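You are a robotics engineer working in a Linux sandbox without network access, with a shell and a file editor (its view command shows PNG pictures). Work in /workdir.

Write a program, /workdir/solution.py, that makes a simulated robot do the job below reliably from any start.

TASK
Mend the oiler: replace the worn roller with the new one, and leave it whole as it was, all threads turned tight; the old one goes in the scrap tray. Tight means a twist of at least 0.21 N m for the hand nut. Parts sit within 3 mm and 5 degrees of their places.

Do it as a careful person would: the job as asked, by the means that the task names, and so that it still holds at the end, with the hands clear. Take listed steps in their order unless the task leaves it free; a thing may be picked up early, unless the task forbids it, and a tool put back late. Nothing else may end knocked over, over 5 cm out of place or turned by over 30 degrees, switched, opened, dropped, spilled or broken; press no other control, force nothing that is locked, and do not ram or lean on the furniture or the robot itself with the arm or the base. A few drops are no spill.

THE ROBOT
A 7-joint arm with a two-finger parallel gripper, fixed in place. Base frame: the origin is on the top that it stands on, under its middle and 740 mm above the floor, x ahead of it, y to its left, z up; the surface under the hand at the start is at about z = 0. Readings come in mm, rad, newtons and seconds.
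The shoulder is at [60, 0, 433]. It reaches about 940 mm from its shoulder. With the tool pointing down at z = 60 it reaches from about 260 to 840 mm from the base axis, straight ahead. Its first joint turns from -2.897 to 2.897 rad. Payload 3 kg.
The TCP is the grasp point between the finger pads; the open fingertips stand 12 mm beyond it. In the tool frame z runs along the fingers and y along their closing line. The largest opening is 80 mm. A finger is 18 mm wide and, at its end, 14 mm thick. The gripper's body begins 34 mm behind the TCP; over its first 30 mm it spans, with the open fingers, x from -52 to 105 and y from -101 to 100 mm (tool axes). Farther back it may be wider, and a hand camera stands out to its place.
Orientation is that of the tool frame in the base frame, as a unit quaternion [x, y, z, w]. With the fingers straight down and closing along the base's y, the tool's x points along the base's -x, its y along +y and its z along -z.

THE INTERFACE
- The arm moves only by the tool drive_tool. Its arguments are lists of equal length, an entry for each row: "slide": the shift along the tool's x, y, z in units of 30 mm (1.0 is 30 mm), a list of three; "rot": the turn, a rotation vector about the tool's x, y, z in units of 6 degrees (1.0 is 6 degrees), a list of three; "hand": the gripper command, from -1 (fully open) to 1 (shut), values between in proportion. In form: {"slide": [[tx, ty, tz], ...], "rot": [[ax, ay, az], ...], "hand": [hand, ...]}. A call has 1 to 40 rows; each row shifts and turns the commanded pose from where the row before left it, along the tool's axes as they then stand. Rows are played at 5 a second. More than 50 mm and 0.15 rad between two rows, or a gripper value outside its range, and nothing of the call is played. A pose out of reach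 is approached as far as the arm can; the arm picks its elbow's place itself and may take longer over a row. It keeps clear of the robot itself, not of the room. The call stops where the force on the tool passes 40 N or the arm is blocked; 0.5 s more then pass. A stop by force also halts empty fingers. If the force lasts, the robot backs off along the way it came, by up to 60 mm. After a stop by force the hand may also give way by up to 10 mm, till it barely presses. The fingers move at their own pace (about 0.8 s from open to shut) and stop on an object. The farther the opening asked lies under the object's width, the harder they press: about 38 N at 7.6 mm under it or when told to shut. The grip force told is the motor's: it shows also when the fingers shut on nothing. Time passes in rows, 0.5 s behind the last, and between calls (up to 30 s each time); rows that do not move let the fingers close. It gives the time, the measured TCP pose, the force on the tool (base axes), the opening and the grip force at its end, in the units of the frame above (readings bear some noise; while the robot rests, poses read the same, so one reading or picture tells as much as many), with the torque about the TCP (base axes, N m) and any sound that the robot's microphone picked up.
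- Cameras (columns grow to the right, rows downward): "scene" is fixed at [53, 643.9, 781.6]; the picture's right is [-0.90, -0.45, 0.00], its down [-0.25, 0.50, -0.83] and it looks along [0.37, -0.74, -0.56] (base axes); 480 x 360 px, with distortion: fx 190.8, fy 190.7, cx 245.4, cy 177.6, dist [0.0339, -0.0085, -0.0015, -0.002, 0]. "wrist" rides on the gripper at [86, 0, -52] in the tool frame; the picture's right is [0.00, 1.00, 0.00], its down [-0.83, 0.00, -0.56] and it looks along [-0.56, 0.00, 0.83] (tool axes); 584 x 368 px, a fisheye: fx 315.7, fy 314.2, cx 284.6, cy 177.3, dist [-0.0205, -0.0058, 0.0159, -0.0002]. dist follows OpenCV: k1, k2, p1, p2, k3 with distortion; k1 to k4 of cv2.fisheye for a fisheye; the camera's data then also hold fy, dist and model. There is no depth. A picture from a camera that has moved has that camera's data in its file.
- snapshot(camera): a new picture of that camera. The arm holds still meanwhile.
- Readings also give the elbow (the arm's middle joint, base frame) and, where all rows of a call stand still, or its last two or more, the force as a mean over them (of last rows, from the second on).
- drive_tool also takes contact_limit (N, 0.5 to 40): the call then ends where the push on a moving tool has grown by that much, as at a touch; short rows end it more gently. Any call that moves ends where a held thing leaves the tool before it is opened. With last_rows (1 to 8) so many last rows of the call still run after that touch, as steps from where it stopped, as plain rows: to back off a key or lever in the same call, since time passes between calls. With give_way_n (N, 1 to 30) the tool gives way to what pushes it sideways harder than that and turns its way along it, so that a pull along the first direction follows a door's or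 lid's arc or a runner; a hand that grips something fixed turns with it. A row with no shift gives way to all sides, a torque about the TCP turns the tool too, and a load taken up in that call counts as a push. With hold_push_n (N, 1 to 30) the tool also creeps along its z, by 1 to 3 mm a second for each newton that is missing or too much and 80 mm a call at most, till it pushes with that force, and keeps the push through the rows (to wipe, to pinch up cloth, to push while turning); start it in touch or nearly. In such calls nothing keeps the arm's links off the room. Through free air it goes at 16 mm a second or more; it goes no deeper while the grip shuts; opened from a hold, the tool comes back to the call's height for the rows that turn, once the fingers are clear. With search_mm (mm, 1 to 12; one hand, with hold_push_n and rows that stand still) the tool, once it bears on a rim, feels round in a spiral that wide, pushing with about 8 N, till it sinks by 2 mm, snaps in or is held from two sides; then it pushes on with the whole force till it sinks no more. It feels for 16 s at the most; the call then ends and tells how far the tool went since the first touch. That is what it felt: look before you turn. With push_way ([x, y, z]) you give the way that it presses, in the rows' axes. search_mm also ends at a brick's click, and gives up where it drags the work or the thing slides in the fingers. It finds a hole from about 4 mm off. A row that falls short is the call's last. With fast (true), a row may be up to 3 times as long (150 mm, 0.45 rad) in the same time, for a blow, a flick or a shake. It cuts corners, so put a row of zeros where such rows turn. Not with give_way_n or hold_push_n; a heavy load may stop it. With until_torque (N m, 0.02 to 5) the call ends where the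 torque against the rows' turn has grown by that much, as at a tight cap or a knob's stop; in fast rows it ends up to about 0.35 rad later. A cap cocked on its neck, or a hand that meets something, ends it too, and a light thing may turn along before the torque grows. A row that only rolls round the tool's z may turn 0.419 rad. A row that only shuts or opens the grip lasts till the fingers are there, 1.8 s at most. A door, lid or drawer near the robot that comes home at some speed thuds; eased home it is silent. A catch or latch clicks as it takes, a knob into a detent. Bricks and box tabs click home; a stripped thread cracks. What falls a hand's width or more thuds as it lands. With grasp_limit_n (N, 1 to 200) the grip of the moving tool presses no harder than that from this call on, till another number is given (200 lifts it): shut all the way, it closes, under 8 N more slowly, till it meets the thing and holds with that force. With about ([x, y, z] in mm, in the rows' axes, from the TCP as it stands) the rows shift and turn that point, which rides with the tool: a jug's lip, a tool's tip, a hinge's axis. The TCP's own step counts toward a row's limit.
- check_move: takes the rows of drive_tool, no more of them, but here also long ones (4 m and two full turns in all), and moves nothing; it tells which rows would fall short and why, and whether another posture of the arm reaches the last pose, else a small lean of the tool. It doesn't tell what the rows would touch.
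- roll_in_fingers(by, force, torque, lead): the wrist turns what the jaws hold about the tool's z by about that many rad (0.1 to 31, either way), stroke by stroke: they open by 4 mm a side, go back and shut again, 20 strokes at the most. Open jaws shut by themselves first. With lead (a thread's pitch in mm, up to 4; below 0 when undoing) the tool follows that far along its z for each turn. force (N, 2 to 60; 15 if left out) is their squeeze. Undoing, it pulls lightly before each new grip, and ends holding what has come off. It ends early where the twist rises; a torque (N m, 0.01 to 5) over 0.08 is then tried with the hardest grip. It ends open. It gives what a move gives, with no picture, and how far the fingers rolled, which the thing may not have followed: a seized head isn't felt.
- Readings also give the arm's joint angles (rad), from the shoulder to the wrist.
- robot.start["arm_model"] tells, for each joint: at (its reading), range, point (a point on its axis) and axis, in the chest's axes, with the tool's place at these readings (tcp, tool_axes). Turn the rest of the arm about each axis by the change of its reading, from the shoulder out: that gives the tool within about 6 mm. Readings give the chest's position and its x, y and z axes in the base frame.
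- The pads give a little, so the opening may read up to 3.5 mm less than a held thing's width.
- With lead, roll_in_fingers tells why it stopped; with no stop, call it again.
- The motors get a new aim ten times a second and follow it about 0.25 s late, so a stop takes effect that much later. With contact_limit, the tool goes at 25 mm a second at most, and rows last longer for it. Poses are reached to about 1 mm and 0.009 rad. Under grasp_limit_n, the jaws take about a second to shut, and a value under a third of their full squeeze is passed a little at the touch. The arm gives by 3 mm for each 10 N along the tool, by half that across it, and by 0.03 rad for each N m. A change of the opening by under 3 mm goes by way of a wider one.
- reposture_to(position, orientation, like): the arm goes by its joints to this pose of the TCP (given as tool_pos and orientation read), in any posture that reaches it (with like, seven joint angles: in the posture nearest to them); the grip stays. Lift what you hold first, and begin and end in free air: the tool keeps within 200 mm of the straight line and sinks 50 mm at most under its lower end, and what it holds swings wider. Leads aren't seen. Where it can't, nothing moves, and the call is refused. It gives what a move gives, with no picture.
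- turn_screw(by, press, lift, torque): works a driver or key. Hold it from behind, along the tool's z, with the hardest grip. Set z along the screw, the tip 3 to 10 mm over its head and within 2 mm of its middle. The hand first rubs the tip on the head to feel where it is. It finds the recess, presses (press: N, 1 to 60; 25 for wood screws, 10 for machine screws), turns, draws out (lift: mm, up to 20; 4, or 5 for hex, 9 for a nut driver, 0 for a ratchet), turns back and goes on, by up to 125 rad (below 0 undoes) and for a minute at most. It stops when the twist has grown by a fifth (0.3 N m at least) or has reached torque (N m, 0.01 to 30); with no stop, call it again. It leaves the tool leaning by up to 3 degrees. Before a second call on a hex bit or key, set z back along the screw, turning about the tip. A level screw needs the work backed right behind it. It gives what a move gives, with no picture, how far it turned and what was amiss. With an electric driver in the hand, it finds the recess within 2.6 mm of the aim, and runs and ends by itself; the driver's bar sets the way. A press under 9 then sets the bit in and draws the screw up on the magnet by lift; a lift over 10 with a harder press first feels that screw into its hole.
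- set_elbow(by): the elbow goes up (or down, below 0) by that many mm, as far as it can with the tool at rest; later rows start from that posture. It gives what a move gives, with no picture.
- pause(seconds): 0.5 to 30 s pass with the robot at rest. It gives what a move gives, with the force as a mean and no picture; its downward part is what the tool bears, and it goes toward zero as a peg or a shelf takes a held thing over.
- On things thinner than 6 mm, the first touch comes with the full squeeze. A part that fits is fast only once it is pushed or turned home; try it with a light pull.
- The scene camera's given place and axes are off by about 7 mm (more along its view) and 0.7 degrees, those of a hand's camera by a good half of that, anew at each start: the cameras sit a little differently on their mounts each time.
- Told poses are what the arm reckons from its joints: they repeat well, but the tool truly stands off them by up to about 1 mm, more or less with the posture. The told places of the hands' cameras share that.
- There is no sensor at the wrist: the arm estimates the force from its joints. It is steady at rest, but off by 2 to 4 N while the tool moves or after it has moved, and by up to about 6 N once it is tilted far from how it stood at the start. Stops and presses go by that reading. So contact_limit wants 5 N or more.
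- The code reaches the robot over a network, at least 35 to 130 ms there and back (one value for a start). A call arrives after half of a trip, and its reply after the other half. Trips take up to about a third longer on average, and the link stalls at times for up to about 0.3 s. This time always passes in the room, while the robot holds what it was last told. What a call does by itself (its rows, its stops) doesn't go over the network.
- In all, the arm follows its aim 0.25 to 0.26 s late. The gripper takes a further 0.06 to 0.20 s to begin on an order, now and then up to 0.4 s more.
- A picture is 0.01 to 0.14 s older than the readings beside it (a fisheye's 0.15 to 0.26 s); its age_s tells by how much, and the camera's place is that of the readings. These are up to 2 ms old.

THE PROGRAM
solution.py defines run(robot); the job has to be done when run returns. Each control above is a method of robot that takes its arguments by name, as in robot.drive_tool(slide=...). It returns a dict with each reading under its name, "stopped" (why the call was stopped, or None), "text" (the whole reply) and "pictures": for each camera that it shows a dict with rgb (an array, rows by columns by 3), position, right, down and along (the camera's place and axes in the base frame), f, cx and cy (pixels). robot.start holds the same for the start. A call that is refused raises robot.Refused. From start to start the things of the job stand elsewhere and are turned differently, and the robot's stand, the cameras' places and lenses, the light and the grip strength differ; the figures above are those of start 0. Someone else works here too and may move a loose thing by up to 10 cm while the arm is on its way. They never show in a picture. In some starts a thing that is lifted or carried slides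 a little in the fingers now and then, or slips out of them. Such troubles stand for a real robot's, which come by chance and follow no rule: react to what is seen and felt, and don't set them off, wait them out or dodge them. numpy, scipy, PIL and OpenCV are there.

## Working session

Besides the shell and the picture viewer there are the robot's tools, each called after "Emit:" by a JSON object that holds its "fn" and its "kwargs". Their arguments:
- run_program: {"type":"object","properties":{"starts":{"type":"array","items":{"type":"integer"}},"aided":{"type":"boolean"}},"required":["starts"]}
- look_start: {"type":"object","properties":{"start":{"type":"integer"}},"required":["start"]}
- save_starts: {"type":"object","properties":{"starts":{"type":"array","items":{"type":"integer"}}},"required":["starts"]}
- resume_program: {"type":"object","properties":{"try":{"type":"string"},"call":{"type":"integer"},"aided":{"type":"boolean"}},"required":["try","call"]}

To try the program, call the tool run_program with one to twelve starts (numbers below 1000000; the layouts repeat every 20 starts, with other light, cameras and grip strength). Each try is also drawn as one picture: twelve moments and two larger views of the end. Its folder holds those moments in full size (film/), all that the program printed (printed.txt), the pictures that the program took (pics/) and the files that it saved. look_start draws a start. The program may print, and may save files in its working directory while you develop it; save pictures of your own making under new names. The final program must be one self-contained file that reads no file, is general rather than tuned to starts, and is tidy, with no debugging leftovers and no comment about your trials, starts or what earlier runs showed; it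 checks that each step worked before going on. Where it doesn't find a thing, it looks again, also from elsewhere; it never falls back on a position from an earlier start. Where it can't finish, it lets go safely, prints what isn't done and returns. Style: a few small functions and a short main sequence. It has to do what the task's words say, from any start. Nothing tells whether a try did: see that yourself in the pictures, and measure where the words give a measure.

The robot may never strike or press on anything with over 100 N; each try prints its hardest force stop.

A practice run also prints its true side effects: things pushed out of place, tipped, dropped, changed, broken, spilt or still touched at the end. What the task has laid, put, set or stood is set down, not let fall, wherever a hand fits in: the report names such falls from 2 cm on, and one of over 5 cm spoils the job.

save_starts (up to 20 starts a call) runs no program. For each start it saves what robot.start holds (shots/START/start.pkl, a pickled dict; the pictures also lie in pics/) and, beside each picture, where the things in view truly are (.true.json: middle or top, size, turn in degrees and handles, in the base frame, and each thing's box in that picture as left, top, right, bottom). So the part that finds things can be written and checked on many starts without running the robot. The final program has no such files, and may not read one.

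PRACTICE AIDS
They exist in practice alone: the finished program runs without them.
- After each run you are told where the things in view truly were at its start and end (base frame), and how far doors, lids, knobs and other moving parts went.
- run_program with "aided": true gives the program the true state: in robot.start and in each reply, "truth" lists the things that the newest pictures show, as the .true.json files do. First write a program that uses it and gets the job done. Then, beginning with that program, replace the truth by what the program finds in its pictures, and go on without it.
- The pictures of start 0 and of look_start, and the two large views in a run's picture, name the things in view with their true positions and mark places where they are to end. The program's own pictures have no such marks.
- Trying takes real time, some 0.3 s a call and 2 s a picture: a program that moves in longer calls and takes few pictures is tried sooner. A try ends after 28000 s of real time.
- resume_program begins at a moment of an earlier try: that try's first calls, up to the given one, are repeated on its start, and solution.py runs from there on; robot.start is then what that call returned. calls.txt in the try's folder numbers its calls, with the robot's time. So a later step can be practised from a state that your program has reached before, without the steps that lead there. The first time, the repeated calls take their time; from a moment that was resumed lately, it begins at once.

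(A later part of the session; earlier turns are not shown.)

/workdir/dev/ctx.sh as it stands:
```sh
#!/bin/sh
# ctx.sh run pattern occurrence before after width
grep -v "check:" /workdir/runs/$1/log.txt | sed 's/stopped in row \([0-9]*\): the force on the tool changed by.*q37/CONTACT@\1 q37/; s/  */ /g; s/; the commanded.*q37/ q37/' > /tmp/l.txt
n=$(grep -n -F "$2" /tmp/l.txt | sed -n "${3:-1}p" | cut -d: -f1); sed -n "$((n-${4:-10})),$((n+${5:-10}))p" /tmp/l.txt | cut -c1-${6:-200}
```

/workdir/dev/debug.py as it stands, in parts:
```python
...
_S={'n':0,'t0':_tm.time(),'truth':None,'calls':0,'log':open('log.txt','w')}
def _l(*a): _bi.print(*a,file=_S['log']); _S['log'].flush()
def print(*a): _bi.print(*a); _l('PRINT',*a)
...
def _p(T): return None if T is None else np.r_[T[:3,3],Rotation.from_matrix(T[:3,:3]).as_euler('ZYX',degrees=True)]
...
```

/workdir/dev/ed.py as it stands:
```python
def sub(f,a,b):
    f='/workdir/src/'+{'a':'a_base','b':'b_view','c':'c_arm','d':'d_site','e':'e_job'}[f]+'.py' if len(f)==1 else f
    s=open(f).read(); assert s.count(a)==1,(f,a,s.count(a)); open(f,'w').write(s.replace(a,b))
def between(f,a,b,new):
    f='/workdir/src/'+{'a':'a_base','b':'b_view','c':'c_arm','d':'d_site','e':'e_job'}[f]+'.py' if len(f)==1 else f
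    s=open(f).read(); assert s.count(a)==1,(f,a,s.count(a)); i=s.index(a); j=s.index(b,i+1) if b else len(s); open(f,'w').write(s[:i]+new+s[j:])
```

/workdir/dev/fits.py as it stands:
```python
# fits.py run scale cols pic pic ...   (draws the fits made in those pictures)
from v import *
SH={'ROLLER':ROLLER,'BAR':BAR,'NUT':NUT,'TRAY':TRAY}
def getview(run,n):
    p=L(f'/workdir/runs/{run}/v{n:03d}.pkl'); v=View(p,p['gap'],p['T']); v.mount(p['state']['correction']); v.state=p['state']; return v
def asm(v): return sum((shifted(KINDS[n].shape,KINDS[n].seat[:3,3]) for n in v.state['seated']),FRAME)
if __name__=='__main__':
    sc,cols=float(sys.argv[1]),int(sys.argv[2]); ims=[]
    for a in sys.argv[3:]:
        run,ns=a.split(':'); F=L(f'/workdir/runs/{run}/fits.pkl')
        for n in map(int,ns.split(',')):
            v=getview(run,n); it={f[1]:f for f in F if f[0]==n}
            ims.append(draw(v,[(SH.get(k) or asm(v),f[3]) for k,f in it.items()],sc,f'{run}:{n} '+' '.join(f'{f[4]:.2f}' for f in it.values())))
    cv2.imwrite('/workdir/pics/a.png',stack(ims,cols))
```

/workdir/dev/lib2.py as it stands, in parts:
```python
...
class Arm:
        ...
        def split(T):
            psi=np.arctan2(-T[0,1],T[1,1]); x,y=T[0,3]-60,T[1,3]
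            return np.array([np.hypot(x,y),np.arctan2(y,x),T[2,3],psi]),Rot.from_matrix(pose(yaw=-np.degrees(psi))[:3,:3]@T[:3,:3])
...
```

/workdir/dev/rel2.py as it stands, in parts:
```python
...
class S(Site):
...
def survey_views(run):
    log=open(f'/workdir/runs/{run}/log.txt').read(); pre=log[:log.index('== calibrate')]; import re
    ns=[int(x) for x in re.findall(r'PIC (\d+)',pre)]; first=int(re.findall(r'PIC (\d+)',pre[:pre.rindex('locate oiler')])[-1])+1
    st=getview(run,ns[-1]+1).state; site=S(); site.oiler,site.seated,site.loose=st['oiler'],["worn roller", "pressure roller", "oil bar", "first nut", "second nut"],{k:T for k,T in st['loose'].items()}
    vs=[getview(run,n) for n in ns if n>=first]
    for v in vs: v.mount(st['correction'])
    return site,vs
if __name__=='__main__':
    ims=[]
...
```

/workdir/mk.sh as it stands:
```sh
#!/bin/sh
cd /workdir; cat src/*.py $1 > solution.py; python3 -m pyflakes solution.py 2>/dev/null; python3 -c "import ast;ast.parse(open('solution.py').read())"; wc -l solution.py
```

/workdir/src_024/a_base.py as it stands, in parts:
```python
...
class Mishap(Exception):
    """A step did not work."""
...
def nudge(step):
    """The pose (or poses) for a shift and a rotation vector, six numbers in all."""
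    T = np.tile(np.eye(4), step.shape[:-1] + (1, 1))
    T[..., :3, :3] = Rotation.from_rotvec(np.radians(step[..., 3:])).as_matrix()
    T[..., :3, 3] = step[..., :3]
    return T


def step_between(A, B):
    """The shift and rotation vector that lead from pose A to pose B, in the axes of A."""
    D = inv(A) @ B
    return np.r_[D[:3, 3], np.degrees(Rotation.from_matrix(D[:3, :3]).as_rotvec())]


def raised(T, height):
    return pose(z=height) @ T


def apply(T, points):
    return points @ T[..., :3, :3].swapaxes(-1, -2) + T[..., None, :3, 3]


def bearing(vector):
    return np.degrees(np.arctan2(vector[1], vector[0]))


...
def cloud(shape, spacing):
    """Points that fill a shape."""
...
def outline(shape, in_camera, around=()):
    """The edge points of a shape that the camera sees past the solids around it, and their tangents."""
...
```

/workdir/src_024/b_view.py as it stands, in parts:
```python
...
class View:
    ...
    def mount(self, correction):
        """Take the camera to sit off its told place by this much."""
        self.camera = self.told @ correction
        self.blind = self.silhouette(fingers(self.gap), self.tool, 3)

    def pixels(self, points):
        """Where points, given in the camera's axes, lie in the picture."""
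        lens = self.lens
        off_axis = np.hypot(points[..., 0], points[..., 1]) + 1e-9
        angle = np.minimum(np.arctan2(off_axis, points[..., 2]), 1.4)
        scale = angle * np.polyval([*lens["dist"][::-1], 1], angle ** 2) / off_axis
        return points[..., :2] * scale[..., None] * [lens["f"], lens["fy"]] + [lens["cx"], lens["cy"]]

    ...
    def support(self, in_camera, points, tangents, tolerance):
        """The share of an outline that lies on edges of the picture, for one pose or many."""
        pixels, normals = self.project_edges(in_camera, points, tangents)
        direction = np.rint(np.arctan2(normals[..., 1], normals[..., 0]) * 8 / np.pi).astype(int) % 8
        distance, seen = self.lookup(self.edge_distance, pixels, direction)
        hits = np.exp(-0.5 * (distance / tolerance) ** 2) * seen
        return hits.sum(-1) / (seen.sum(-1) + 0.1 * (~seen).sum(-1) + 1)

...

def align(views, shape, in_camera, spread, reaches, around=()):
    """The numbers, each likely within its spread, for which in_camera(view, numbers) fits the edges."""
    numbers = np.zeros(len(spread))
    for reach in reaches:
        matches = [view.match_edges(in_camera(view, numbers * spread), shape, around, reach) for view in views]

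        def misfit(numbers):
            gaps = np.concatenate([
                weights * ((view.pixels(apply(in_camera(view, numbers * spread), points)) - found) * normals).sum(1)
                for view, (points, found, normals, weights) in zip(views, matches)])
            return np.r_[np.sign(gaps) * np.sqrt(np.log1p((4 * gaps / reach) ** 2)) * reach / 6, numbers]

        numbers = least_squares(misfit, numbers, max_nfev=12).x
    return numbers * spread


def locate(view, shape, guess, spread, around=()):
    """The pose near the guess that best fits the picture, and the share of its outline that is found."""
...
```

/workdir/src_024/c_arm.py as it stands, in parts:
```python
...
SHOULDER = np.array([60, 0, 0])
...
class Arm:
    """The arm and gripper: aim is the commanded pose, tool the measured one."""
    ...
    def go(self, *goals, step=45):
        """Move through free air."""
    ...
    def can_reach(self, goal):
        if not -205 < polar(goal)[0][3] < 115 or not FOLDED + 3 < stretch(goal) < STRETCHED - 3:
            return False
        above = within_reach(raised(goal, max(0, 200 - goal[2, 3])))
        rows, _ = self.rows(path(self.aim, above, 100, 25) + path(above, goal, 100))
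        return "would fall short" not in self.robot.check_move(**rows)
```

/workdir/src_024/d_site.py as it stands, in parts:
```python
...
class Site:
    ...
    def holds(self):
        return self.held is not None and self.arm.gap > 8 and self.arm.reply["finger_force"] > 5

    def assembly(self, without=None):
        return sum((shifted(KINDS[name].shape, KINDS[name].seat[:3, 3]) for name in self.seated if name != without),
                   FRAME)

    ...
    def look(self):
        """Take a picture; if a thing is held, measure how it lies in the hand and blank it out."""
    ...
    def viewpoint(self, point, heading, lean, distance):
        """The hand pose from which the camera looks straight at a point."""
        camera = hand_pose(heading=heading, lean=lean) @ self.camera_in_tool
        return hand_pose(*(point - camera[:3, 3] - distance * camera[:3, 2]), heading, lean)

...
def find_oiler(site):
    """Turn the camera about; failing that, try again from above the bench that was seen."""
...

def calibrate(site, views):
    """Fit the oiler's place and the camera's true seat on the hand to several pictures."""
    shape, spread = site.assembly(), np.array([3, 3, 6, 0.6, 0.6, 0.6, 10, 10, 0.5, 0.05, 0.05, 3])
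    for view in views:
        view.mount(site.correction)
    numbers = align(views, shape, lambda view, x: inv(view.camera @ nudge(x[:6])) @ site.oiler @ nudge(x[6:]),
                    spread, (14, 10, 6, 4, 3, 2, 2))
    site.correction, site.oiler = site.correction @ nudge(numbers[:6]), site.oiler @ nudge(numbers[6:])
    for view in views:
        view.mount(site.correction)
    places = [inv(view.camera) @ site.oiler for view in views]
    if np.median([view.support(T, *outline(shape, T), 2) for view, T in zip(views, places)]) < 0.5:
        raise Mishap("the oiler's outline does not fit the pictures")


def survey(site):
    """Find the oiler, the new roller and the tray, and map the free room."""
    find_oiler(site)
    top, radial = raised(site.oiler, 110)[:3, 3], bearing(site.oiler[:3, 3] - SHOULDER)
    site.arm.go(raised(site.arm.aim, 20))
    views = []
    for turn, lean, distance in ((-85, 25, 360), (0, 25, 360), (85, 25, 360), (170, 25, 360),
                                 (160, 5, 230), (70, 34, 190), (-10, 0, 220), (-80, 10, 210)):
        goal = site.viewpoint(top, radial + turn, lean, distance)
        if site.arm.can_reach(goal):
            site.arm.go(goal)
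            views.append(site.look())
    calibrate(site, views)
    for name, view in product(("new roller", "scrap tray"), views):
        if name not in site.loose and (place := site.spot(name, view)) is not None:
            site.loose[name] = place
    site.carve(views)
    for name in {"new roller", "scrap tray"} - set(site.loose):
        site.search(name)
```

View /workdir/pics/a.png

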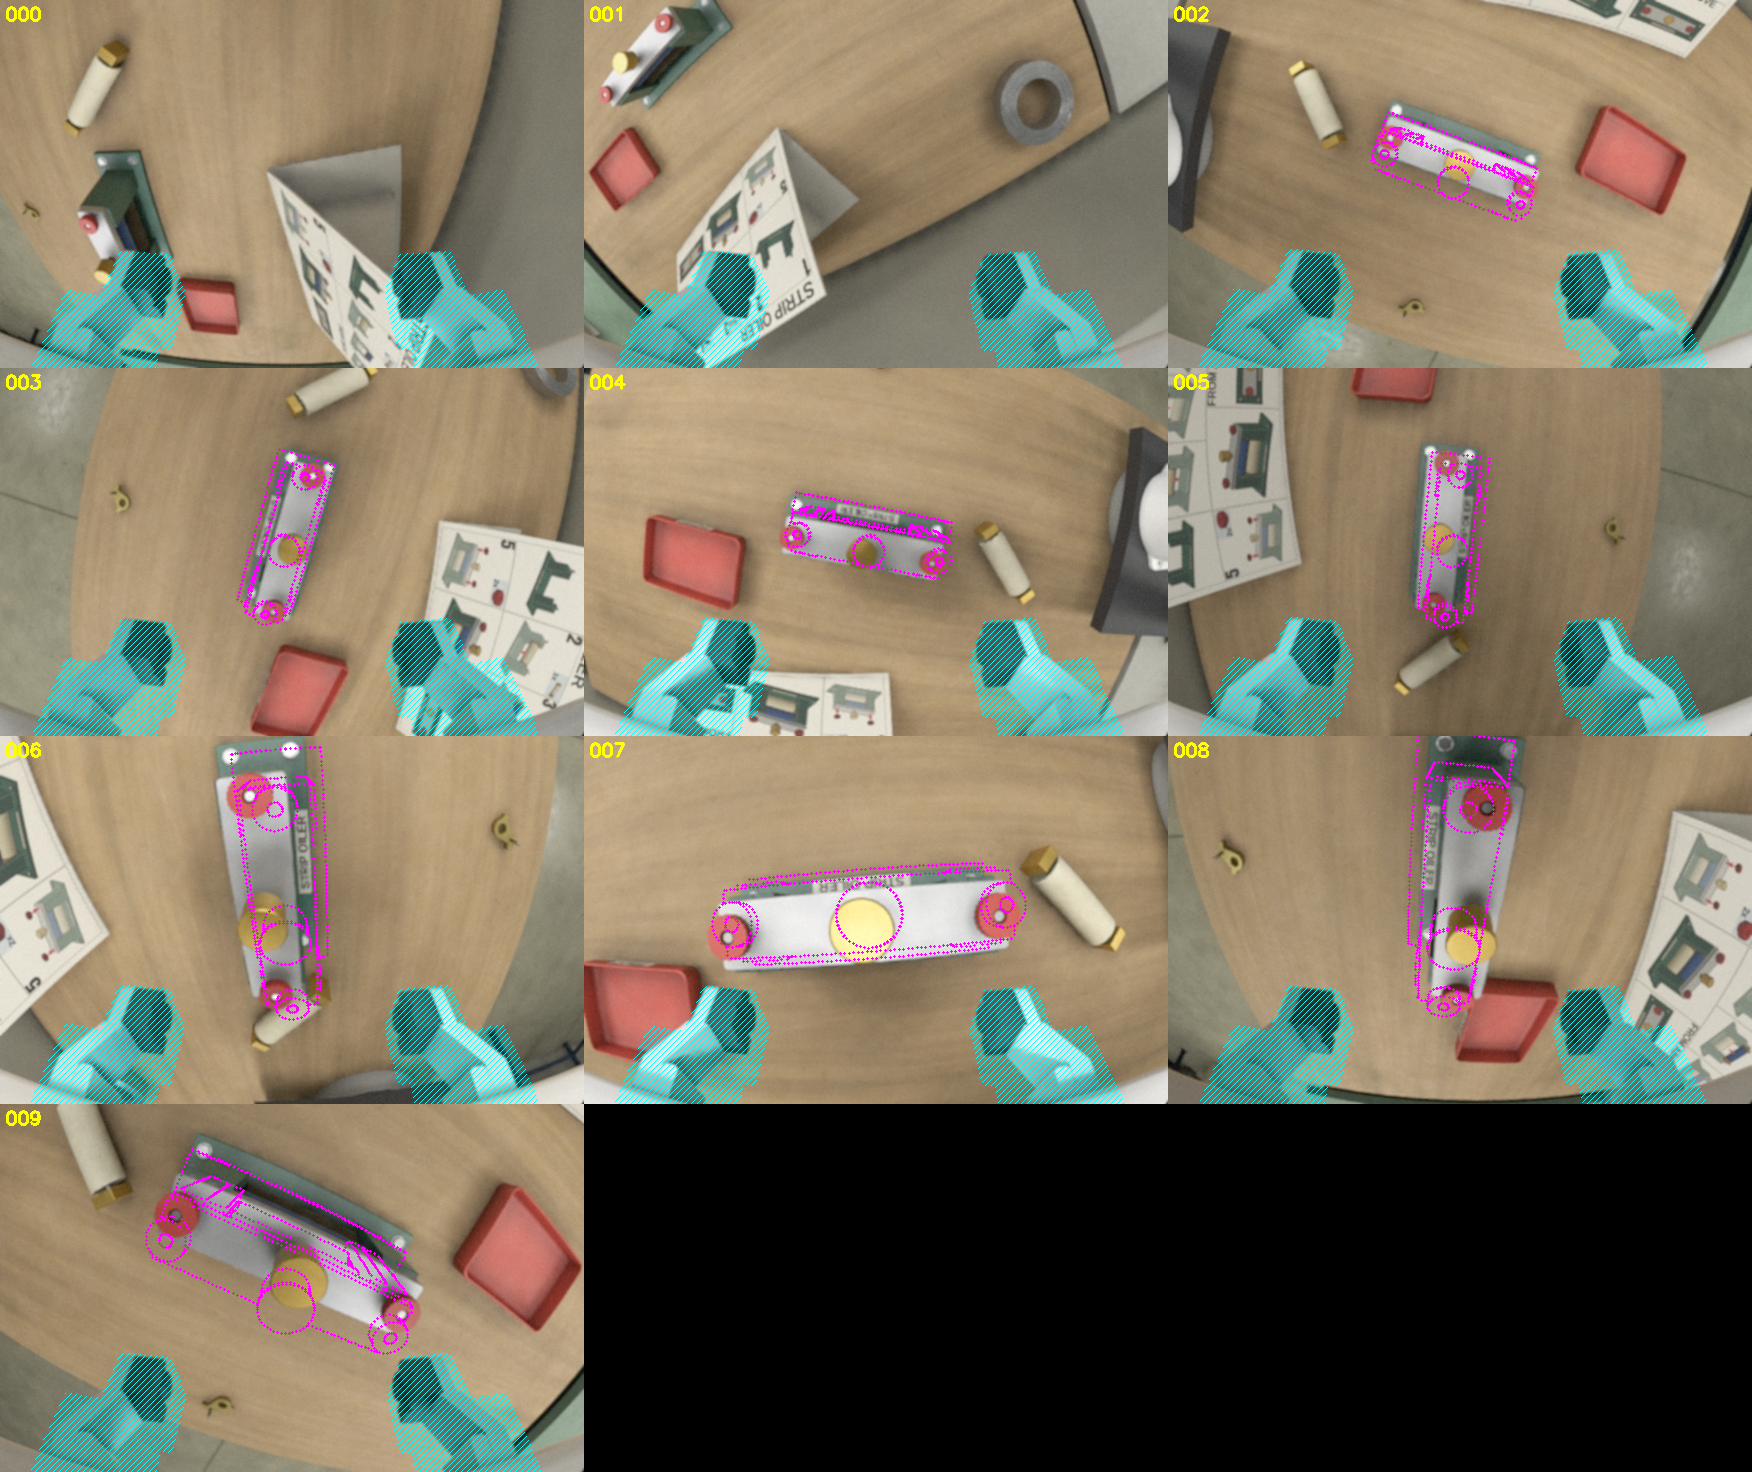

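```bash
cd /workdir/dev && python3 - <<'E'
from ed import *
sub('b','''def align(views, shape, in_camera, spread, reaches, around=()):''','''def align(views, shape, in_camera, spread, reaches, around=(), start=0):''')
sub('b','''    numbers = np.zeros(len(spread))
''','''    numbers = start / spread
''')
between('d','''def calibrate(site, views):''','''    for name, view in product(("new roller"''','''def calibrate(site, views):
    """Fit the oiler's place and the camera's true seat on the hand to several pictures; tell whether they agree."""
    shape, spread = site.assembly(), np.array([3, 3, 6, 0.6, 0.6, 0.6, 10, 10, 0.5, 0.05, 0.05, 3])
    corners = cloud(shape[:3], 300)
    sightings = [inv(view.camera) @ locate(view, shape, site.oiler, (12, 12, 8, 1, 1, 2))[0] for view in views]

    def in_camera(view, numbers):
        return inv(view.camera @ nudge(numbers[:6])) @ site.oiler @ nudge(numbers[6:])

    def misfit(numbers):
        return np.r_[np.ravel([view.pixels(apply(in_camera(view, numbers), corners)) - view.pixels(apply(T, corners))
                               for view, T in zip(views, sightings)]) / 4, numbers / spread / 3]

    rough = least_squares(misfit, np.zeros(12), loss="cauchy").x
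    numbers = align(views, shape, in_camera, spread, (10, 6, 4, 3, 2, 2), start=rough)
    places = [in_camera(view, numbers) for view in views]
    if np.median([view.support(T, *outline(shape, T), 2) for view, T in zip(views, places)]) < 0.5:
        return False
    site.correction, site.oiler = nudge(numbers[:6]), site.oiler @ nudge(numbers[6:])
    for view in views:
        view.mount(site.correction)
    return True


def circle(site):
    """Pictures of the oiler from all round, far and near."""
    top, radial = raised(site.oiler, 110)[:3, 3], bearing(site.oiler[:3, 3] - SHOULDER)
    site.arm.go(raised(site.arm.aim, 20))
    for turn, lean, distance in ((-85, 25, 360), (0, 25, 360), (85, 25, 360), (170, 25, 360),
                                 (160, 5, 230), (70, 34, 190), (-10, 0, 220), (-80, 10, 210)):
        goal = site.viewpoint(top, radial + turn, lean, distance)
        if site.arm.can_reach(goal):
            site.arm.go(goal)
            yield site.look()


def survey(site):
    """Find the oiler, the new roller and the tray, and map the free room."""
    for _ in range(3):
        find_oiler(site)
        views = list(circle(site))
        if calibrate(site, views):
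            break
    else:
        raise Mishap("the oiler's outline does not fit the pictures")
''')
E
cat > t30.py <<'E'
from rel2 import *
import re
from multiprocessing import Pool
def one(a):
    run,err=a
    log=open(f'/workdir/runs/{run}/log.txt').read(); pre=log[:log.index('== calibrate')]
    ns=[int(x) for x in re.findall(r'PIC (\d+)',pre)]; first=int(re.findall(r'PIC (\d+)',pre[:pre.rindex('locate oiler')])[-1])+1
    vs=[getview(run,n) for n in ns if n>=first]; site=S(); site.seated=["worn roller", "pressure roller", "oil bar", "first nut", "second nut"]; site.oiler=vs[0].state['oiler']; site.correction=np.eye(4)
    tr=[t['centre'] for v in vs for t in v.lens['truth'] or [] if t['name']=='oil bar']
    E=np.eye(4)
    if err:
        rs=np.random.default_rng(int(run[9:])); E=nudge(rs.normal(size=6)*[4,4,6,.6,.6,.6]); site.oiler=site.oiler@nudge(rs.normal(size=6)*[9,9,0,0,0,1.5])
        for v in vs: v.told=v.told@inv(E); v.mount(np.eye(4))
    o0=site.oiler; t=time.time(); ok=calibrate(site,vs)
    old=re.findall(r'FIX \[(.*?)\] OILER \[(.*?)\]',log); old=np.array((old[0][0]+' '+old[0][1]).split(),float) if old else np.zeros(12)
    fix=step_between(np.eye(4),inv(E)@site.correction)
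    return f'{run} {ok} start {(o0[:2,3]-tr[0][:2]).round()} err {site.oiler[:3,3]-[*tr[0][:2],0]} fix {fix} vs old {fix-old[:6]} {time.time()-t:.0f}s'
if __name__=='__main__':
    cv2.setNumThreads(0)
    runs=[r.split('/')[-1] for r in sorted(glob.glob('/workdir/runs/025_*'))]
    with Pool(2) as p:
        for s in p.imap(one,[(r,e) for e in (0,1) for r in runs]): print(s)
E
python3 t30.py
```

```text
025_start47 True start [-6. -2.] err [-0.39 -0.19  0.31] fix [ 0.05  3.47  1.32 -0.45  0.32 -0.4 ] vs old [ 0.01 -0.    0.01  0.   -0.    0.01] 10s
025_start55 True start [-5.  1.] err [ 0.38  0.37 -0.49] fix [ 0.81  0.37  7.99 -0.31 -0.21  0.13] vs old [ 0.   -0.    0.01 -0.   -0.    0.  ] 10s
025_start60 True start [-5. -0.] err [-0.13 -0.57 -0.08] fix [-4.22 -0.69  9.6  -0.28  0.68 -0.64] vs old [ 0.06  0.04 -0.02  0.01 -0.01  0.01] 11s
025_start61 True start [ -3. -13.] err [ 0.14 -0.21 -0.34] fix [ 0.39  2.68  0.04 -0.93  0.27 -0.27] vs old [ 0.39  2.68  0.04 -0.93  0.27 -0.27] 11s
025_start62 True start [6. 3.] err [-0.62  0.8  -0.52] fix [-2.34 -2.24 -1.69  0.04  0.27 -0.45] vs old [-0.   -0.01  0.04  0.   -0.    0.  ] 9s
025_start63 True start [ 1. -0.] err [-0.12  0.03 -0.71] fix [-0.15  3.37 -2.95  0.01 -0.03  0.16] vs old [ 0.    0.01  0.    0.    0.   -0.  ] 8s
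025_start64 True start [ 7. -3.] err [ 0.15  0.3  -0.53] fix [-2.24 -2.73 -5.65  0.1   0.58 -0.3 ] vs old [-0.01  0.01  0.   -0.    0.   -0.02] 9s
025_start70 True start [-0.  1.] err [ 0.53  0.41 -0.42] fix [-0.84 -0.35  2.24 -0.12  0.2  -0.57] vs old [ 0.01  0.   -0.   -0.   -0.   -0.  ] 7s
025_start73 True start [5. 2.] err [ 0.13  0.24 -0.26] fix [-1.25  2.72 -5.14  0.02  0.62  0.05] vs old [-0.   -0.01 -0.   -0.   -0.    0.  ] 7s
025_start77 True start [-4.  0.] err [-0.32 -0.44 -0.56] fix [ 0.24  1.24  3.94 -0.36  0.26 -0.59] vs old [ 0.01  0.01  0.    0.   -0.   -0.01] 8s
025_start78 True start [7. 3.] err [ 1.22  0.67 -0.08] fix [ -0.21   0.92 -14.66  -0.18  -0.38   0.31] vs old [ 0.01 -0.    0.   -0.    0.    0.  ] 8s
025_start79 True start [-2.  1.] err [-0.14 -0.12 -0.42] fix [-1.83  1.67  5.36  0.04  0.35 -0.42] vs old [ 0. -0. -0.  0.  0. -0.] 7s
025_start47 True start [-13.  -6.] err [-0.38 -0.19  0.29] fix [ 0.05  3.47  1.35 -0.45  0.32 -0.36] vs old [ 0.01  0.    0.04  0.   -0.    0.05] 10s
025_start55 True start [ 8. -9.] err [ 0.37  0.37 -0.47] fix [ 0.8   0.38  7.95 -0.31 -0.21  0.13] vs old [-0.01  0.01 -0.03 -0.    0.   -0.  ] 9s
025_start60 True start [14.  3.] err [-0.13 -0.57 -0.06] fix [-4.33 -0.69  9.61 -0.28  0.71 -0.72] vs old [-0.05  0.04 -0.01  0.01  0.02 -0.07] 10s
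025_start61 True start [  4. -21.] err [ 0.13 -0.21 -0.36] fix [ 0.37  2.7   0.04 -0.93  0.27 -0.31] vs old [ 0.37  2.7   0.04 -0.93  0.27 -0.31] 9s
025_start62 True start [ 17. -12.] err [-0.61  0.81 -0.5 ] fix [-2.32 -2.22 -1.7   0.05  0.26 -0.43] vs old [ 0.02  0.01  0.03  0.01 -0.01  0.02] 9s
025_start63 True start [  3. -13.] err [-0.12  0.03 -0.74] fix [-0.17  3.33 -2.93  0.   -0.02  0.11] vs old [-0.02 -0.03  0.02 -0.01  0.01 -0.05] 9s
025_start64 True start [-2. -3.] err [ 0.14  0.3  -0.51] fix [-2.22 -2.73 -5.65  0.1   0.58 -0.35] vs old [ 0.01  0.01 -0.   -0.   -0.   -0.07] 12s
025_start70 True start [-0.  5.] err [ 0.53  0.41 -0.4 ] fix [-0.8  -0.32  2.23 -0.12  0.19 -0.5 ] vs old [ 0.05  0.03 -0.01  0.   -0.01  0.07] 12s
025_start73 True start [ 3. -7.] err [ 0.13  0.25 -0.26] fix [-1.2   2.72 -5.14  0.02  0.6   0.17] vs old [ 0.05 -0.01  0.   -0.   -0.02  0.12] 9s
025_start77 True start [-7. 10.] err [-0.33 -0.44 -0.55] fix [ 0.24  1.26  3.89 -0.35  0.26 -0.58] vs old [ 0.01  0.03 -0.05  0.01 -0.    0.  ] 8s
025_start78 True start [12.  8.] err [ 1.22  0.67 -0.09] fix [ -0.19   0.93 -14.65  -0.18  -0.39   0.34] vs old [ 0.03  0.01  0.01  0.   -0.01  0.03] 9s
025_start79 True start [-18.   6.] err [-0.15 -0.12 -0.41] fix [-1.82  1.69  5.35  0.05  0.35 -0.4 ] vs old [ 0.01  0.02 -0.01  0.01  0.    0.02] 9s
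```

```bash
cd /workdir; dev/ctx.sh 025_start73 "wrist was stopped in a turn" 1 12 22 210; echo; dev/ctx.sh 025_start79 "met something" 1 10 26 210; grep -h VERIFY runs/025_*/log.txt | cut -c10-70 | paste - - 
```

```text
 793.3 #426 drive n1 [619.1, -272.2, 130.5] F [-0.9, 1.1, 0.2] Tz 0.05 gap 39.6 0.1 q37 -0.494 -0.29 
 795.7 #427 drive n9 15 [619.1, -272.3, 160.2] F [-1.7, -0.7, -2.3] Tz -0.12 gap 39.6 0.1 q37 -0.527 -0.269 
 796.7 #428 drive n2 [619.3, -271.4, 160.3] F [-1.6, 0.1, -1.6] Tz 0.02 gap 39.6 0.1 q37 -0.447 -0.74 
 PIC 59
== straddle ['second nut'] real 1629
 798.8 #430 drive n6 [619.1, -272.5, 160.5] F [0.5, 1.2, -1.2] Tz 0.05 gap 39.6 0.1 q37 -0.384 -1.035 
 799.5 #431 drive n1 [619.0, -272.4, 160.4] F [0.9, 1.1, -1.1] Tz 0.04 gap 39.6 0.1 q37 -0.384 -1.035 
 800.5 #432 drive n2 [618.6, -272.2, 151.8] F [0.3, 1.5, 0.2] Tz -0.09 gap 39.6 0.1 q37 -0.37 -1.047 
 802.7 #433 drive n8 10 [619.1, -272.1, 130.3] F [-1.3, 0.7, 0.2] Tz 0.02 gap 39.6 0.1 q37 -0.346 -1.056 
 803.9 #434 drive n1 [619.1, -272.0, 130.2] F [-2.7, 1.8, 3.0] Tz 0.23 gap 27.0 42.0 q37 -0.346 -1.058 
 805.1 #435 drive n3 [619.1, -272.0, 130.2] F [-2.9, 1.7, 0.8] Tz 0.12 gap 27.0 42.2 q37 -0.346 -1.058 
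 806.1 #436 drive n3 [619.0, -272.0, 130.3] F [0.6, -1.0, 0.3] Tz -0.12 gap 26.6 41.8 stopped in row 3: the force on the tool passed its limit at 40 N (the readings are from af q37 -0.382 -0.85 
PRINT The second nut: the wrist was stopped in a turn.
== recover ['second nut'] real 1647
 807.3 #437 drive n1 [619.1, -272.0, 130.3] F [-0.7, 0.3, 0.7] Tz -0.05 gap 41.4 0.1 q37 -0.382 -0.848 
 810.3 #438 drive n12 25 [619.0, -272.5, 175.1] F [-0.8, 0.2, -1.5] Tz 0.05 gap 41.4 0.1 q37 -0.424 -0.817 
== off_seat ['second nut'] real 1654
 813.0 #440 drive n10 [593.7, -297.1, 218.9] F [-0.9, 0.4, 0.2] Tz 0.07 gap 41.4 0.0 q37 -0.227 -1.663 
 PIC 60
 locate oiler [ 562.84 -215.37 -0.31 -44.72 -0.02 0.02] moved [ 0.24 0.78 -0.05 0.01 -0.01 -0. ] q 0.72
 locate NUT [ 619.84 -271.63 123.88 -44.72 0.47 0.21] moved [ 0.13 0.16 -0.34 0.19 0.49 -0. ] q 0.73
 SEATED [ 0.13 0.16 -0.34 0.19 0.49 -0. ]
== straddle ['second nut'] real 1665
 816.5 #442 drive n9 [618.8, -271.9, 159.4] F [-1.3, 0.1, -0.9] Tz 0.01 gap 41.4 0.0 q37 -0.368 -1.031 
 817.8 #443 drive n1 [618.8, -272.0, 159.4] F [-1.4, 0.3, -1.0] Tz -0.04 gap 39.6 0.0 q37 -0.368 -1.033 
 818.8 #444 drive n2 [618.8, -272.0, 152.0] F [0.5, -0.3, 0.2] Tz 0.02 gap 39.6 0.0 q37 -0.361 -1.037 
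 821.0 #445 drive n8 10 [619.2, -272.2, 129.9] F [-0.9, 0.3, 1.0] Tz 0.14 gap 39.6 0.1 q37 -0.339 -1.045 
 821.8 #446 drive n1 [619.1, -272.2, 129.9] F [-1.4, 0.2, 0.8] Tz 0.13 gap 39.6 0.1 q37 -0.339 -1.045 
 824.2 #447 drive n9 15 [619.1, -271.6, 159.7] F [0.0, -1.0, -1.1] Tz 0.0 gap 39.6 0.0 q37 -0.361 -1.026 
 825.0 #448 drive n1 [618.9, -271.6, 159.6] F [-1.1, -0.4, -0.5] Tz 0.05 gap 39.6 0.1 q37 -0.4 -0.82 
== tighten ['second nut'] real 1683
== straddle ['second nut'] real 1683
 826.6 #449 drive n5 [619.1, -272.3, 160.9] F [-1.8, 0.3, -1.1] Tz 0.0 gap 39.6 0.1 q37 -0.374 -1.04 
 827.4 #450 drive n1 [619.1, -272.3, 160.8] F [-2.2, 0.6, -1.3] Tz -0.01 gap 39.6 0.0 q37 -0.374 -1.038 
 828.4 #451 drive n2 [618.8, -272.1, 151.5] F [-1.2, 0.4, 0.4] Tz 0.03 gap 39.6 0.1 q37 -0.361 -1.047 

 SEATED [-0.67 1.54 -1.13 0.35 -0.87 -1. ]
 SEATED True
== persist ['pressure roller'] real 876
== take ['pressure roller'] real 876
 456.3 #242 drive n17 [385.3, 144.5, 98.0] F [-1.3, 0.8, 0.2] Tz 0.13 gap 59.5 0.0 q37 0.131 0.368 [0.2 0.4 0.1 2.7 0. 0.2 0.4] 
 457.1 #243 drive n1 [385.1, 144.4, 97.8] F [-1.4, 1.0, 0.3] Tz 0.03 gap 59.5 0.1 q37 0.129 0.368 
 PIC 30
 locate ROLLER [390.93 144.01 20.18 0.19 0.34 0.05] moved [ 0.71 -0.3 -0.39 0.06 0.35 -0.01] q 0.86
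 458.7 #245 drive n2 [385.3, 144.5, 92.5] F [-1.3, 1.2, 0.2] Tz -0.05 gap 59.5 0.0 q37 0.126 0.368 
 461.2 #246 drive n16 10 [385.8, 144.0, 55.3] F [-0.8, 0.8, -0.9] Tz -0.02 gap 59.5 0.1 CONTACT@9 q37 0.093 0.374 [ 0.3 0.6 0.1 2.6 -0. 0.1 0.4] 
!! MISHAP in take : the hand met something on its way down
PRINT The pressure roller: the hand met something on its way down.
== recover ['pressure roller'] real 897
 462.2 #247 drive n1 [385.8, 144.0, 55.3] F [-0.8, 1.0, -0.7] Tz -0.02 gap 74.5 0.0 q37 0.093 0.372 
 468.2 #248 drive n27 25 [386.0, 143.1, 174.2] F [-0.8, 1.0, -1.7] Tz -0.04 gap 74.5 0.0 q37 0.22 0.304 [0.2 0.1 0.2 2.8 0.1 0.4 0.3] 
 470.8 #250 drive n9 [404.1, 150.3, 178.0] F [-2.2, 2.2, -1.4] Tz -0.02 gap 74.5 0.0 q37 0.218 0.058 
 PIC 31
 POSTURE pressure roller [321.27 104.82 20.16 0.56 -0.1 -0.23] 0.76 truth [([322.0, 105.0, 21.0], 1.0, 0)]
 479.4 #253 drive n15 [322.1, 67.0, 149.2] F [-1.1, 0.7, -0.4] Tz 0.02 gap 74.5 0.0 q37 -1.232 -2.368 [ 1.9 0.5 -1.2 2.9 1.5 0.5 -2.4] 
 PIC 32
 POSTURE pressure roller [321.13 105.63 19.81 0.85 0.04 0.13] 0.88 truth [([322.0, 105.0, 21.0], 1.0, 0)]
== take ['pressure roller'] real 938
 484.9 #255 drive n7 [320.8, 66.9, 419.8] F [-1.4, 0.4, -0.8] Tz -0.14 gap 74.5 0.1 q37 -2.3 -2.199 
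 490.1 #256 repos n0 [476.65834204926745, 106.28182347304555, 419.99999999999994] [-0.12455342531085088, 0.9922129026793263, 7.626697681488623e-18, 6.075551776694705e-17] [np.float64(0.24975547787123253), 0, 0,
 493.9 #259 drive n14 [315.7, 105.8, 97.8] F [-2.8, 1.0, 0.3] Tz 0.04 gap 74.5 0.1 q37 0.141 0.318 [0.2 0.3 0.1 2.9 0. 0. 0.3] 
 494.9 #260 drive n1 [315.7, 105.7, 97.8] F [-2.9, 1.1, 0.4] Tz 0.1 gap 59.5 0.1 q37 0.141 0.318 
 PIC 33
 locate ROLLER [322.05 104.9 19.99 0.69 0.15 0.11] moved [ 0.9 -0.74 0.18 -0.03 0.1 -0.16] q 0.87
 496.6 #262 drive n2 [316.9, 105.4, 93.0] F [-2.5, 0.0, 1.6] Tz 0.22 gap 59.5 0.1 q37 0.131 0.316 
 500.6 #263 drive n17 10 [317.0, 105.2, 27.7] F [-1.5, 0.6, 0.0] Tz 0.0 gap 59.5 0.0 q37 0.075 0.304 [ 0.3 0.6 0.1 2.8 0. -0.2 0.3] 
 502.3 #264 drive n1 [317.0, 105.1, 27.8] F [-2.2, 0.9, 0.9] Tz 0.04 gap 39.5 45.8 q37 0.077 0.304 
 505.3 #265 drive n12 20 [316.7, 105.6, 73.1] F [-1.6, -0.1, -7.3] Tz -0.14 gap 39.5 45.5 q37 0.108 0.311 
 PIC 34
 locate ROLLER [321.51 105.55 65.66 0.66 0.15 -0.04] moved [-0.22 0.25 0.45 -0.29 -0.01 0.09] q 0.8
 INHAND pressure roller [-0.14 -0.13 -0.91 -0.11 -0.22 -0.26] oil [-228.85 -138.52 66.08 0.45 0.16 -0.03] truth [([321.0, 106.0, 66.0], 1.0, 0)]
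== enter [] real 976
== line_up [] real 976
 [(121.0, 47.0)] [(121.0, 46.0)] 0.0 0.31 0.11	 [(121.0, -9.0)] [(121.0, -11.0)] 0.11 -0.01 0.06
 [(121.0, 54.0)] [(121.0, 53.0)] -0.13 -0.06 -0.02	 [(121.0, -15.0)] [(121.0, -15.0)] -0.22 -0.01 -0.04
 [(121.0, 19.0)] [(121.0, 18.0)] -0.05 0.0 0.01	 [(121.0, 173.0)] [(121.0, 172.0)] -0.06 0.3 0.06
 [(121.0, -103.0)] [(121.0, -104.0)] 0.12 0.19 -0.05	 [(121.0, -175.0)] [(121.0, -176.0)] -0.05 0.03 0.01
 [(121.0, -53.0)] [(121.0, -54.0)] 0.51 0.58 0.15	 [(121.0, -146.0)] [(121.0, -147.0)] 0.05 -0.06 -0.08
 [(121.0, -174.0)] [(121.0, -176.0)] -0.14 0.15 0.03	 [(121.0, 25.0)] [(121.0, 25.0)] -0.15 -0.09 -0.1
 [(121.0, 111.0)] [(121.0, 110.0)] 0.25 0.65 0.3	 [(121.0, -146.0)] [(121.0, -148.0)] 0.54 0.34 0.09
 [(121.0, -13.0)] [(121.0, -14.0)] 0.03 0.54 0.16	 [(121.0, -118.0)] [(121.0, -118.0)] 0.1 0.06 0.17
 [(121.0, 53.0)] [(121.0, 50.0)] 0.27 0.13 -0.15	 [(121.0, -8.0)] [(121.0, -9.0)] -0.08 -0.47 -0.08
 [(121.0, -26.0)] [(121.0, -27.0)] 0.39 0.18 -0.02	 [(121.0, -90.0)] [(121.0, -91.0)] -0.07 0.08 -0.07
 [(121.0, 54.0)] [(121.0, 54.0)] -0.05 -0.16 -0.14	 [(121.0, -32.0)] [(121.0, -33.0)] -0.09 -0.15 0.1
```

```bash
cd /workdir/dev; cat slips.py; for b in 016 021 023 025; do python3 slips.py $b; done 2>&1 | cut -c1-220
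```

```text
import glob,re,sys,pickle,numpy as np
for f in sorted(glob.glob(f'/workdir/runs/{sys.argv[1]}_start*/log.txt')):
    L=open(f).read().split('\n'); d=f[:-8]
    for i,l in enumerate(L):
        if 'held thing left' in l:
            name=[m for m in L[:i] if m.startswith('== persist')][-1].split("'")[1]; tn='hand nut' if 'nut' in name else name
            at=np.array(eval(re.search(r'\[[^\]]*\]',l).group())); seen=None
            for m in L[i:i+150]:
                if 'PIC' in m:
                    p=pickle.load(open(f"{d}/v{int(m.split()[1]):03d}.pkl",'rb')); st=p['state']
                    oth=[T[:2,3] for k,T in st['loose'].items() if k!=name and 'nut' in k]+[(st['oiler']@[s,0,0,1])[:2] for k,s in(('first nut',-80),('second nut',80)) if k in st['seated'] and k!=name]
                    c=[t for t in p['truth'] or [] if t['name']==tn and 'centre' in t and (tn!='hand nut' or all(np.linalg.norm(t['centre'][:2]-o)>8 for o in oth))]
                    if c: t=c[0]; seen=(t['centre'],t.get('tilt'),'dist',round(np.linalg.norm(t['centre'][:2]-at[:2])),'oil',(np.linalg.inv(st['oiler'])@np.r_[t['centre'],1])[:2].round()); break
            print(d.split('/')[-1],name,at,seen)
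016_start10 pressure roller [ 25.7 514.1  81.8] ([139.0, 762.0, -719.0], 0, 'dist', 273, 'oil', array([363., 107.]))
016_start12 new roller [374.3 256.3  60.6] ([399.0, 272.0, 21.0], 0, 'dist', 29, 'oil', array([-76., 115.]))
016_start12 second nut [505.6  46.2  56.2] ([505.0, 47.0, 8.0], 0, 'dist', 1, 'oil', array([-161., -118.]))
016_start16 new roller [315.3 328.7 170.5] ([345.0, 274.0, 21.0], 0, 'dist', 62, 'oil', array([-112., -145.]))
016_start16 new roller [314.3 309.2 170.2] ([327.0, 276.0, 21.0], 0, 'dist', 36, 'oil', array([-123., -131.]))
016_start16 oil bar [ 46.9 443.1 330.6] ([-1.0, 413.0, 24.0], 0, 'dist', 57, 'oil', array([-258.,  198.]))
016_start7 second nut [428.9 -14.7  69.7] ([464.0, 3.0, 8.0], 180, 'dist', 39, 'oil', array([ -86., -142.]))
016_start7 pressure roller [644.9 -54.1  61.1] ([650.0, -56.0, 21.0], 0, 'dist', 5, 'oil', array([ 100., -202.]))
021_start20 first nut [ 483.1 -378.7  156.8] ([478.0, -336.0, 8.0], 0, 'dist', 43, 'oil', array([126., -94.]))
021_start21 pressure roller [284.8 344.8 210.1] ([374.0, 208.0, 20.0], 87, 'dist', 163, 'oil', array([-176.,   63.]))
021_start24 second nut [578.6 244.6 157.1] ([601.0, 177.0, 8.0], 0, 'dist', 71, 'oil', array([102., -67.]))
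021_start27 pressure roller [310.3 216.7  83.2] ([312.0, 273.0, 20.0], 115, 'dist', 56, 'oil', array([-238.,  129.]))
021_start29 oil bar [155.6 532.3 176.1] ([68.0, 487.0, 34.0], 7, 'dist', 99, 'oil', array([ 88., 177.]))
021_start33 first nut [424.8 -78.6 159.6] ([473.0, -35.0, 8.0], 180, 'dist', 65, 'oil', array([-191.,   66.]))
023_start55 new roller [410.3 336.4  65.8] ([417.0, 333.0, 21.0], 0, 'dist', 8, 'oil', array([-133.,  138.]))
023_start57 second nut [601.5  80.1 106.8] ([613.0, 107.0, 8.0], 180, 'dist', 29, 'oil', array([163., -38.]))
025_start70 worn roller [317.9 256.9 130.3] ([393.0, 313.0, 20.0], 65, 'dist', 94, 'oil', array([ -89., -147.]))
025_start73 new roller [ 457.1 -255.4  145.9] ([433.0, -272.0, 21.0], 0, 'dist', 29, 'oil', array([ -52., -131.]))
025_start77 new roller [436.4 193.8 166.5] ([428.0, 238.0, 21.0], 0, 'dist', 45, 'oil', array([-21.,  94.]))
```

```bash
cd /workdir; cat > dev/exp_drop.py <<'E'


VERIFY=False
_play=Arm.play
_D={'done':set(),'rs':None}
def _dp(arm,poses,**opt):
    site=_S.get('site')
    if site is not None and getattr(site,'held',None) and not opt and len(poses)>2 and site.holds() and arm.opening==0:
        if _D['rs'] is None: _D['rs']=np.random.default_rng(int(abs(site.oiler[0,3])*1000)%99991+SEED)
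        rs=_D['rs']; key=(site.held,_D.get('step'))
        q=[(inv(site.oiler)@T@site.in_hand)[:3,3] for T in poses]
        idx=[i for i,p in enumerate(q) if abs(p[0])<105 and abs(p[1])<35]
        if idx and key not in _D['done']:
            _D['done'].add(key)
            if rs.random()<ODDS:
                i=rs.choice(idx); _play(arm,poses[:i+1])
                arm.opening=arm.gap+10; _play(arm,[arm.aim]); arm.opening=0; _play(arm,[arm.aim])
                _l('DROP',key,_p(inv(site.oiler)@arm.tool@site.in_hand),arm.tool[:3,3].round(1).tolist(),'gap',arm.gap); _bi.print('DROP',key)
                _l(arm.tool[:3,3].round(1).tolist(),'held thing left')
                return False
    return _play(arm,poses,**opt)
Arm.play=_dp
_pe=persist
def persist(site,step,name):
    _D['step']=step.__name__; return _pe(site,step,name)
SEED,ODDS=0,0.55
E
./mk.sh "dev/debug.py dev/exp_drop.py"
```

```text
1377 solution.py
```

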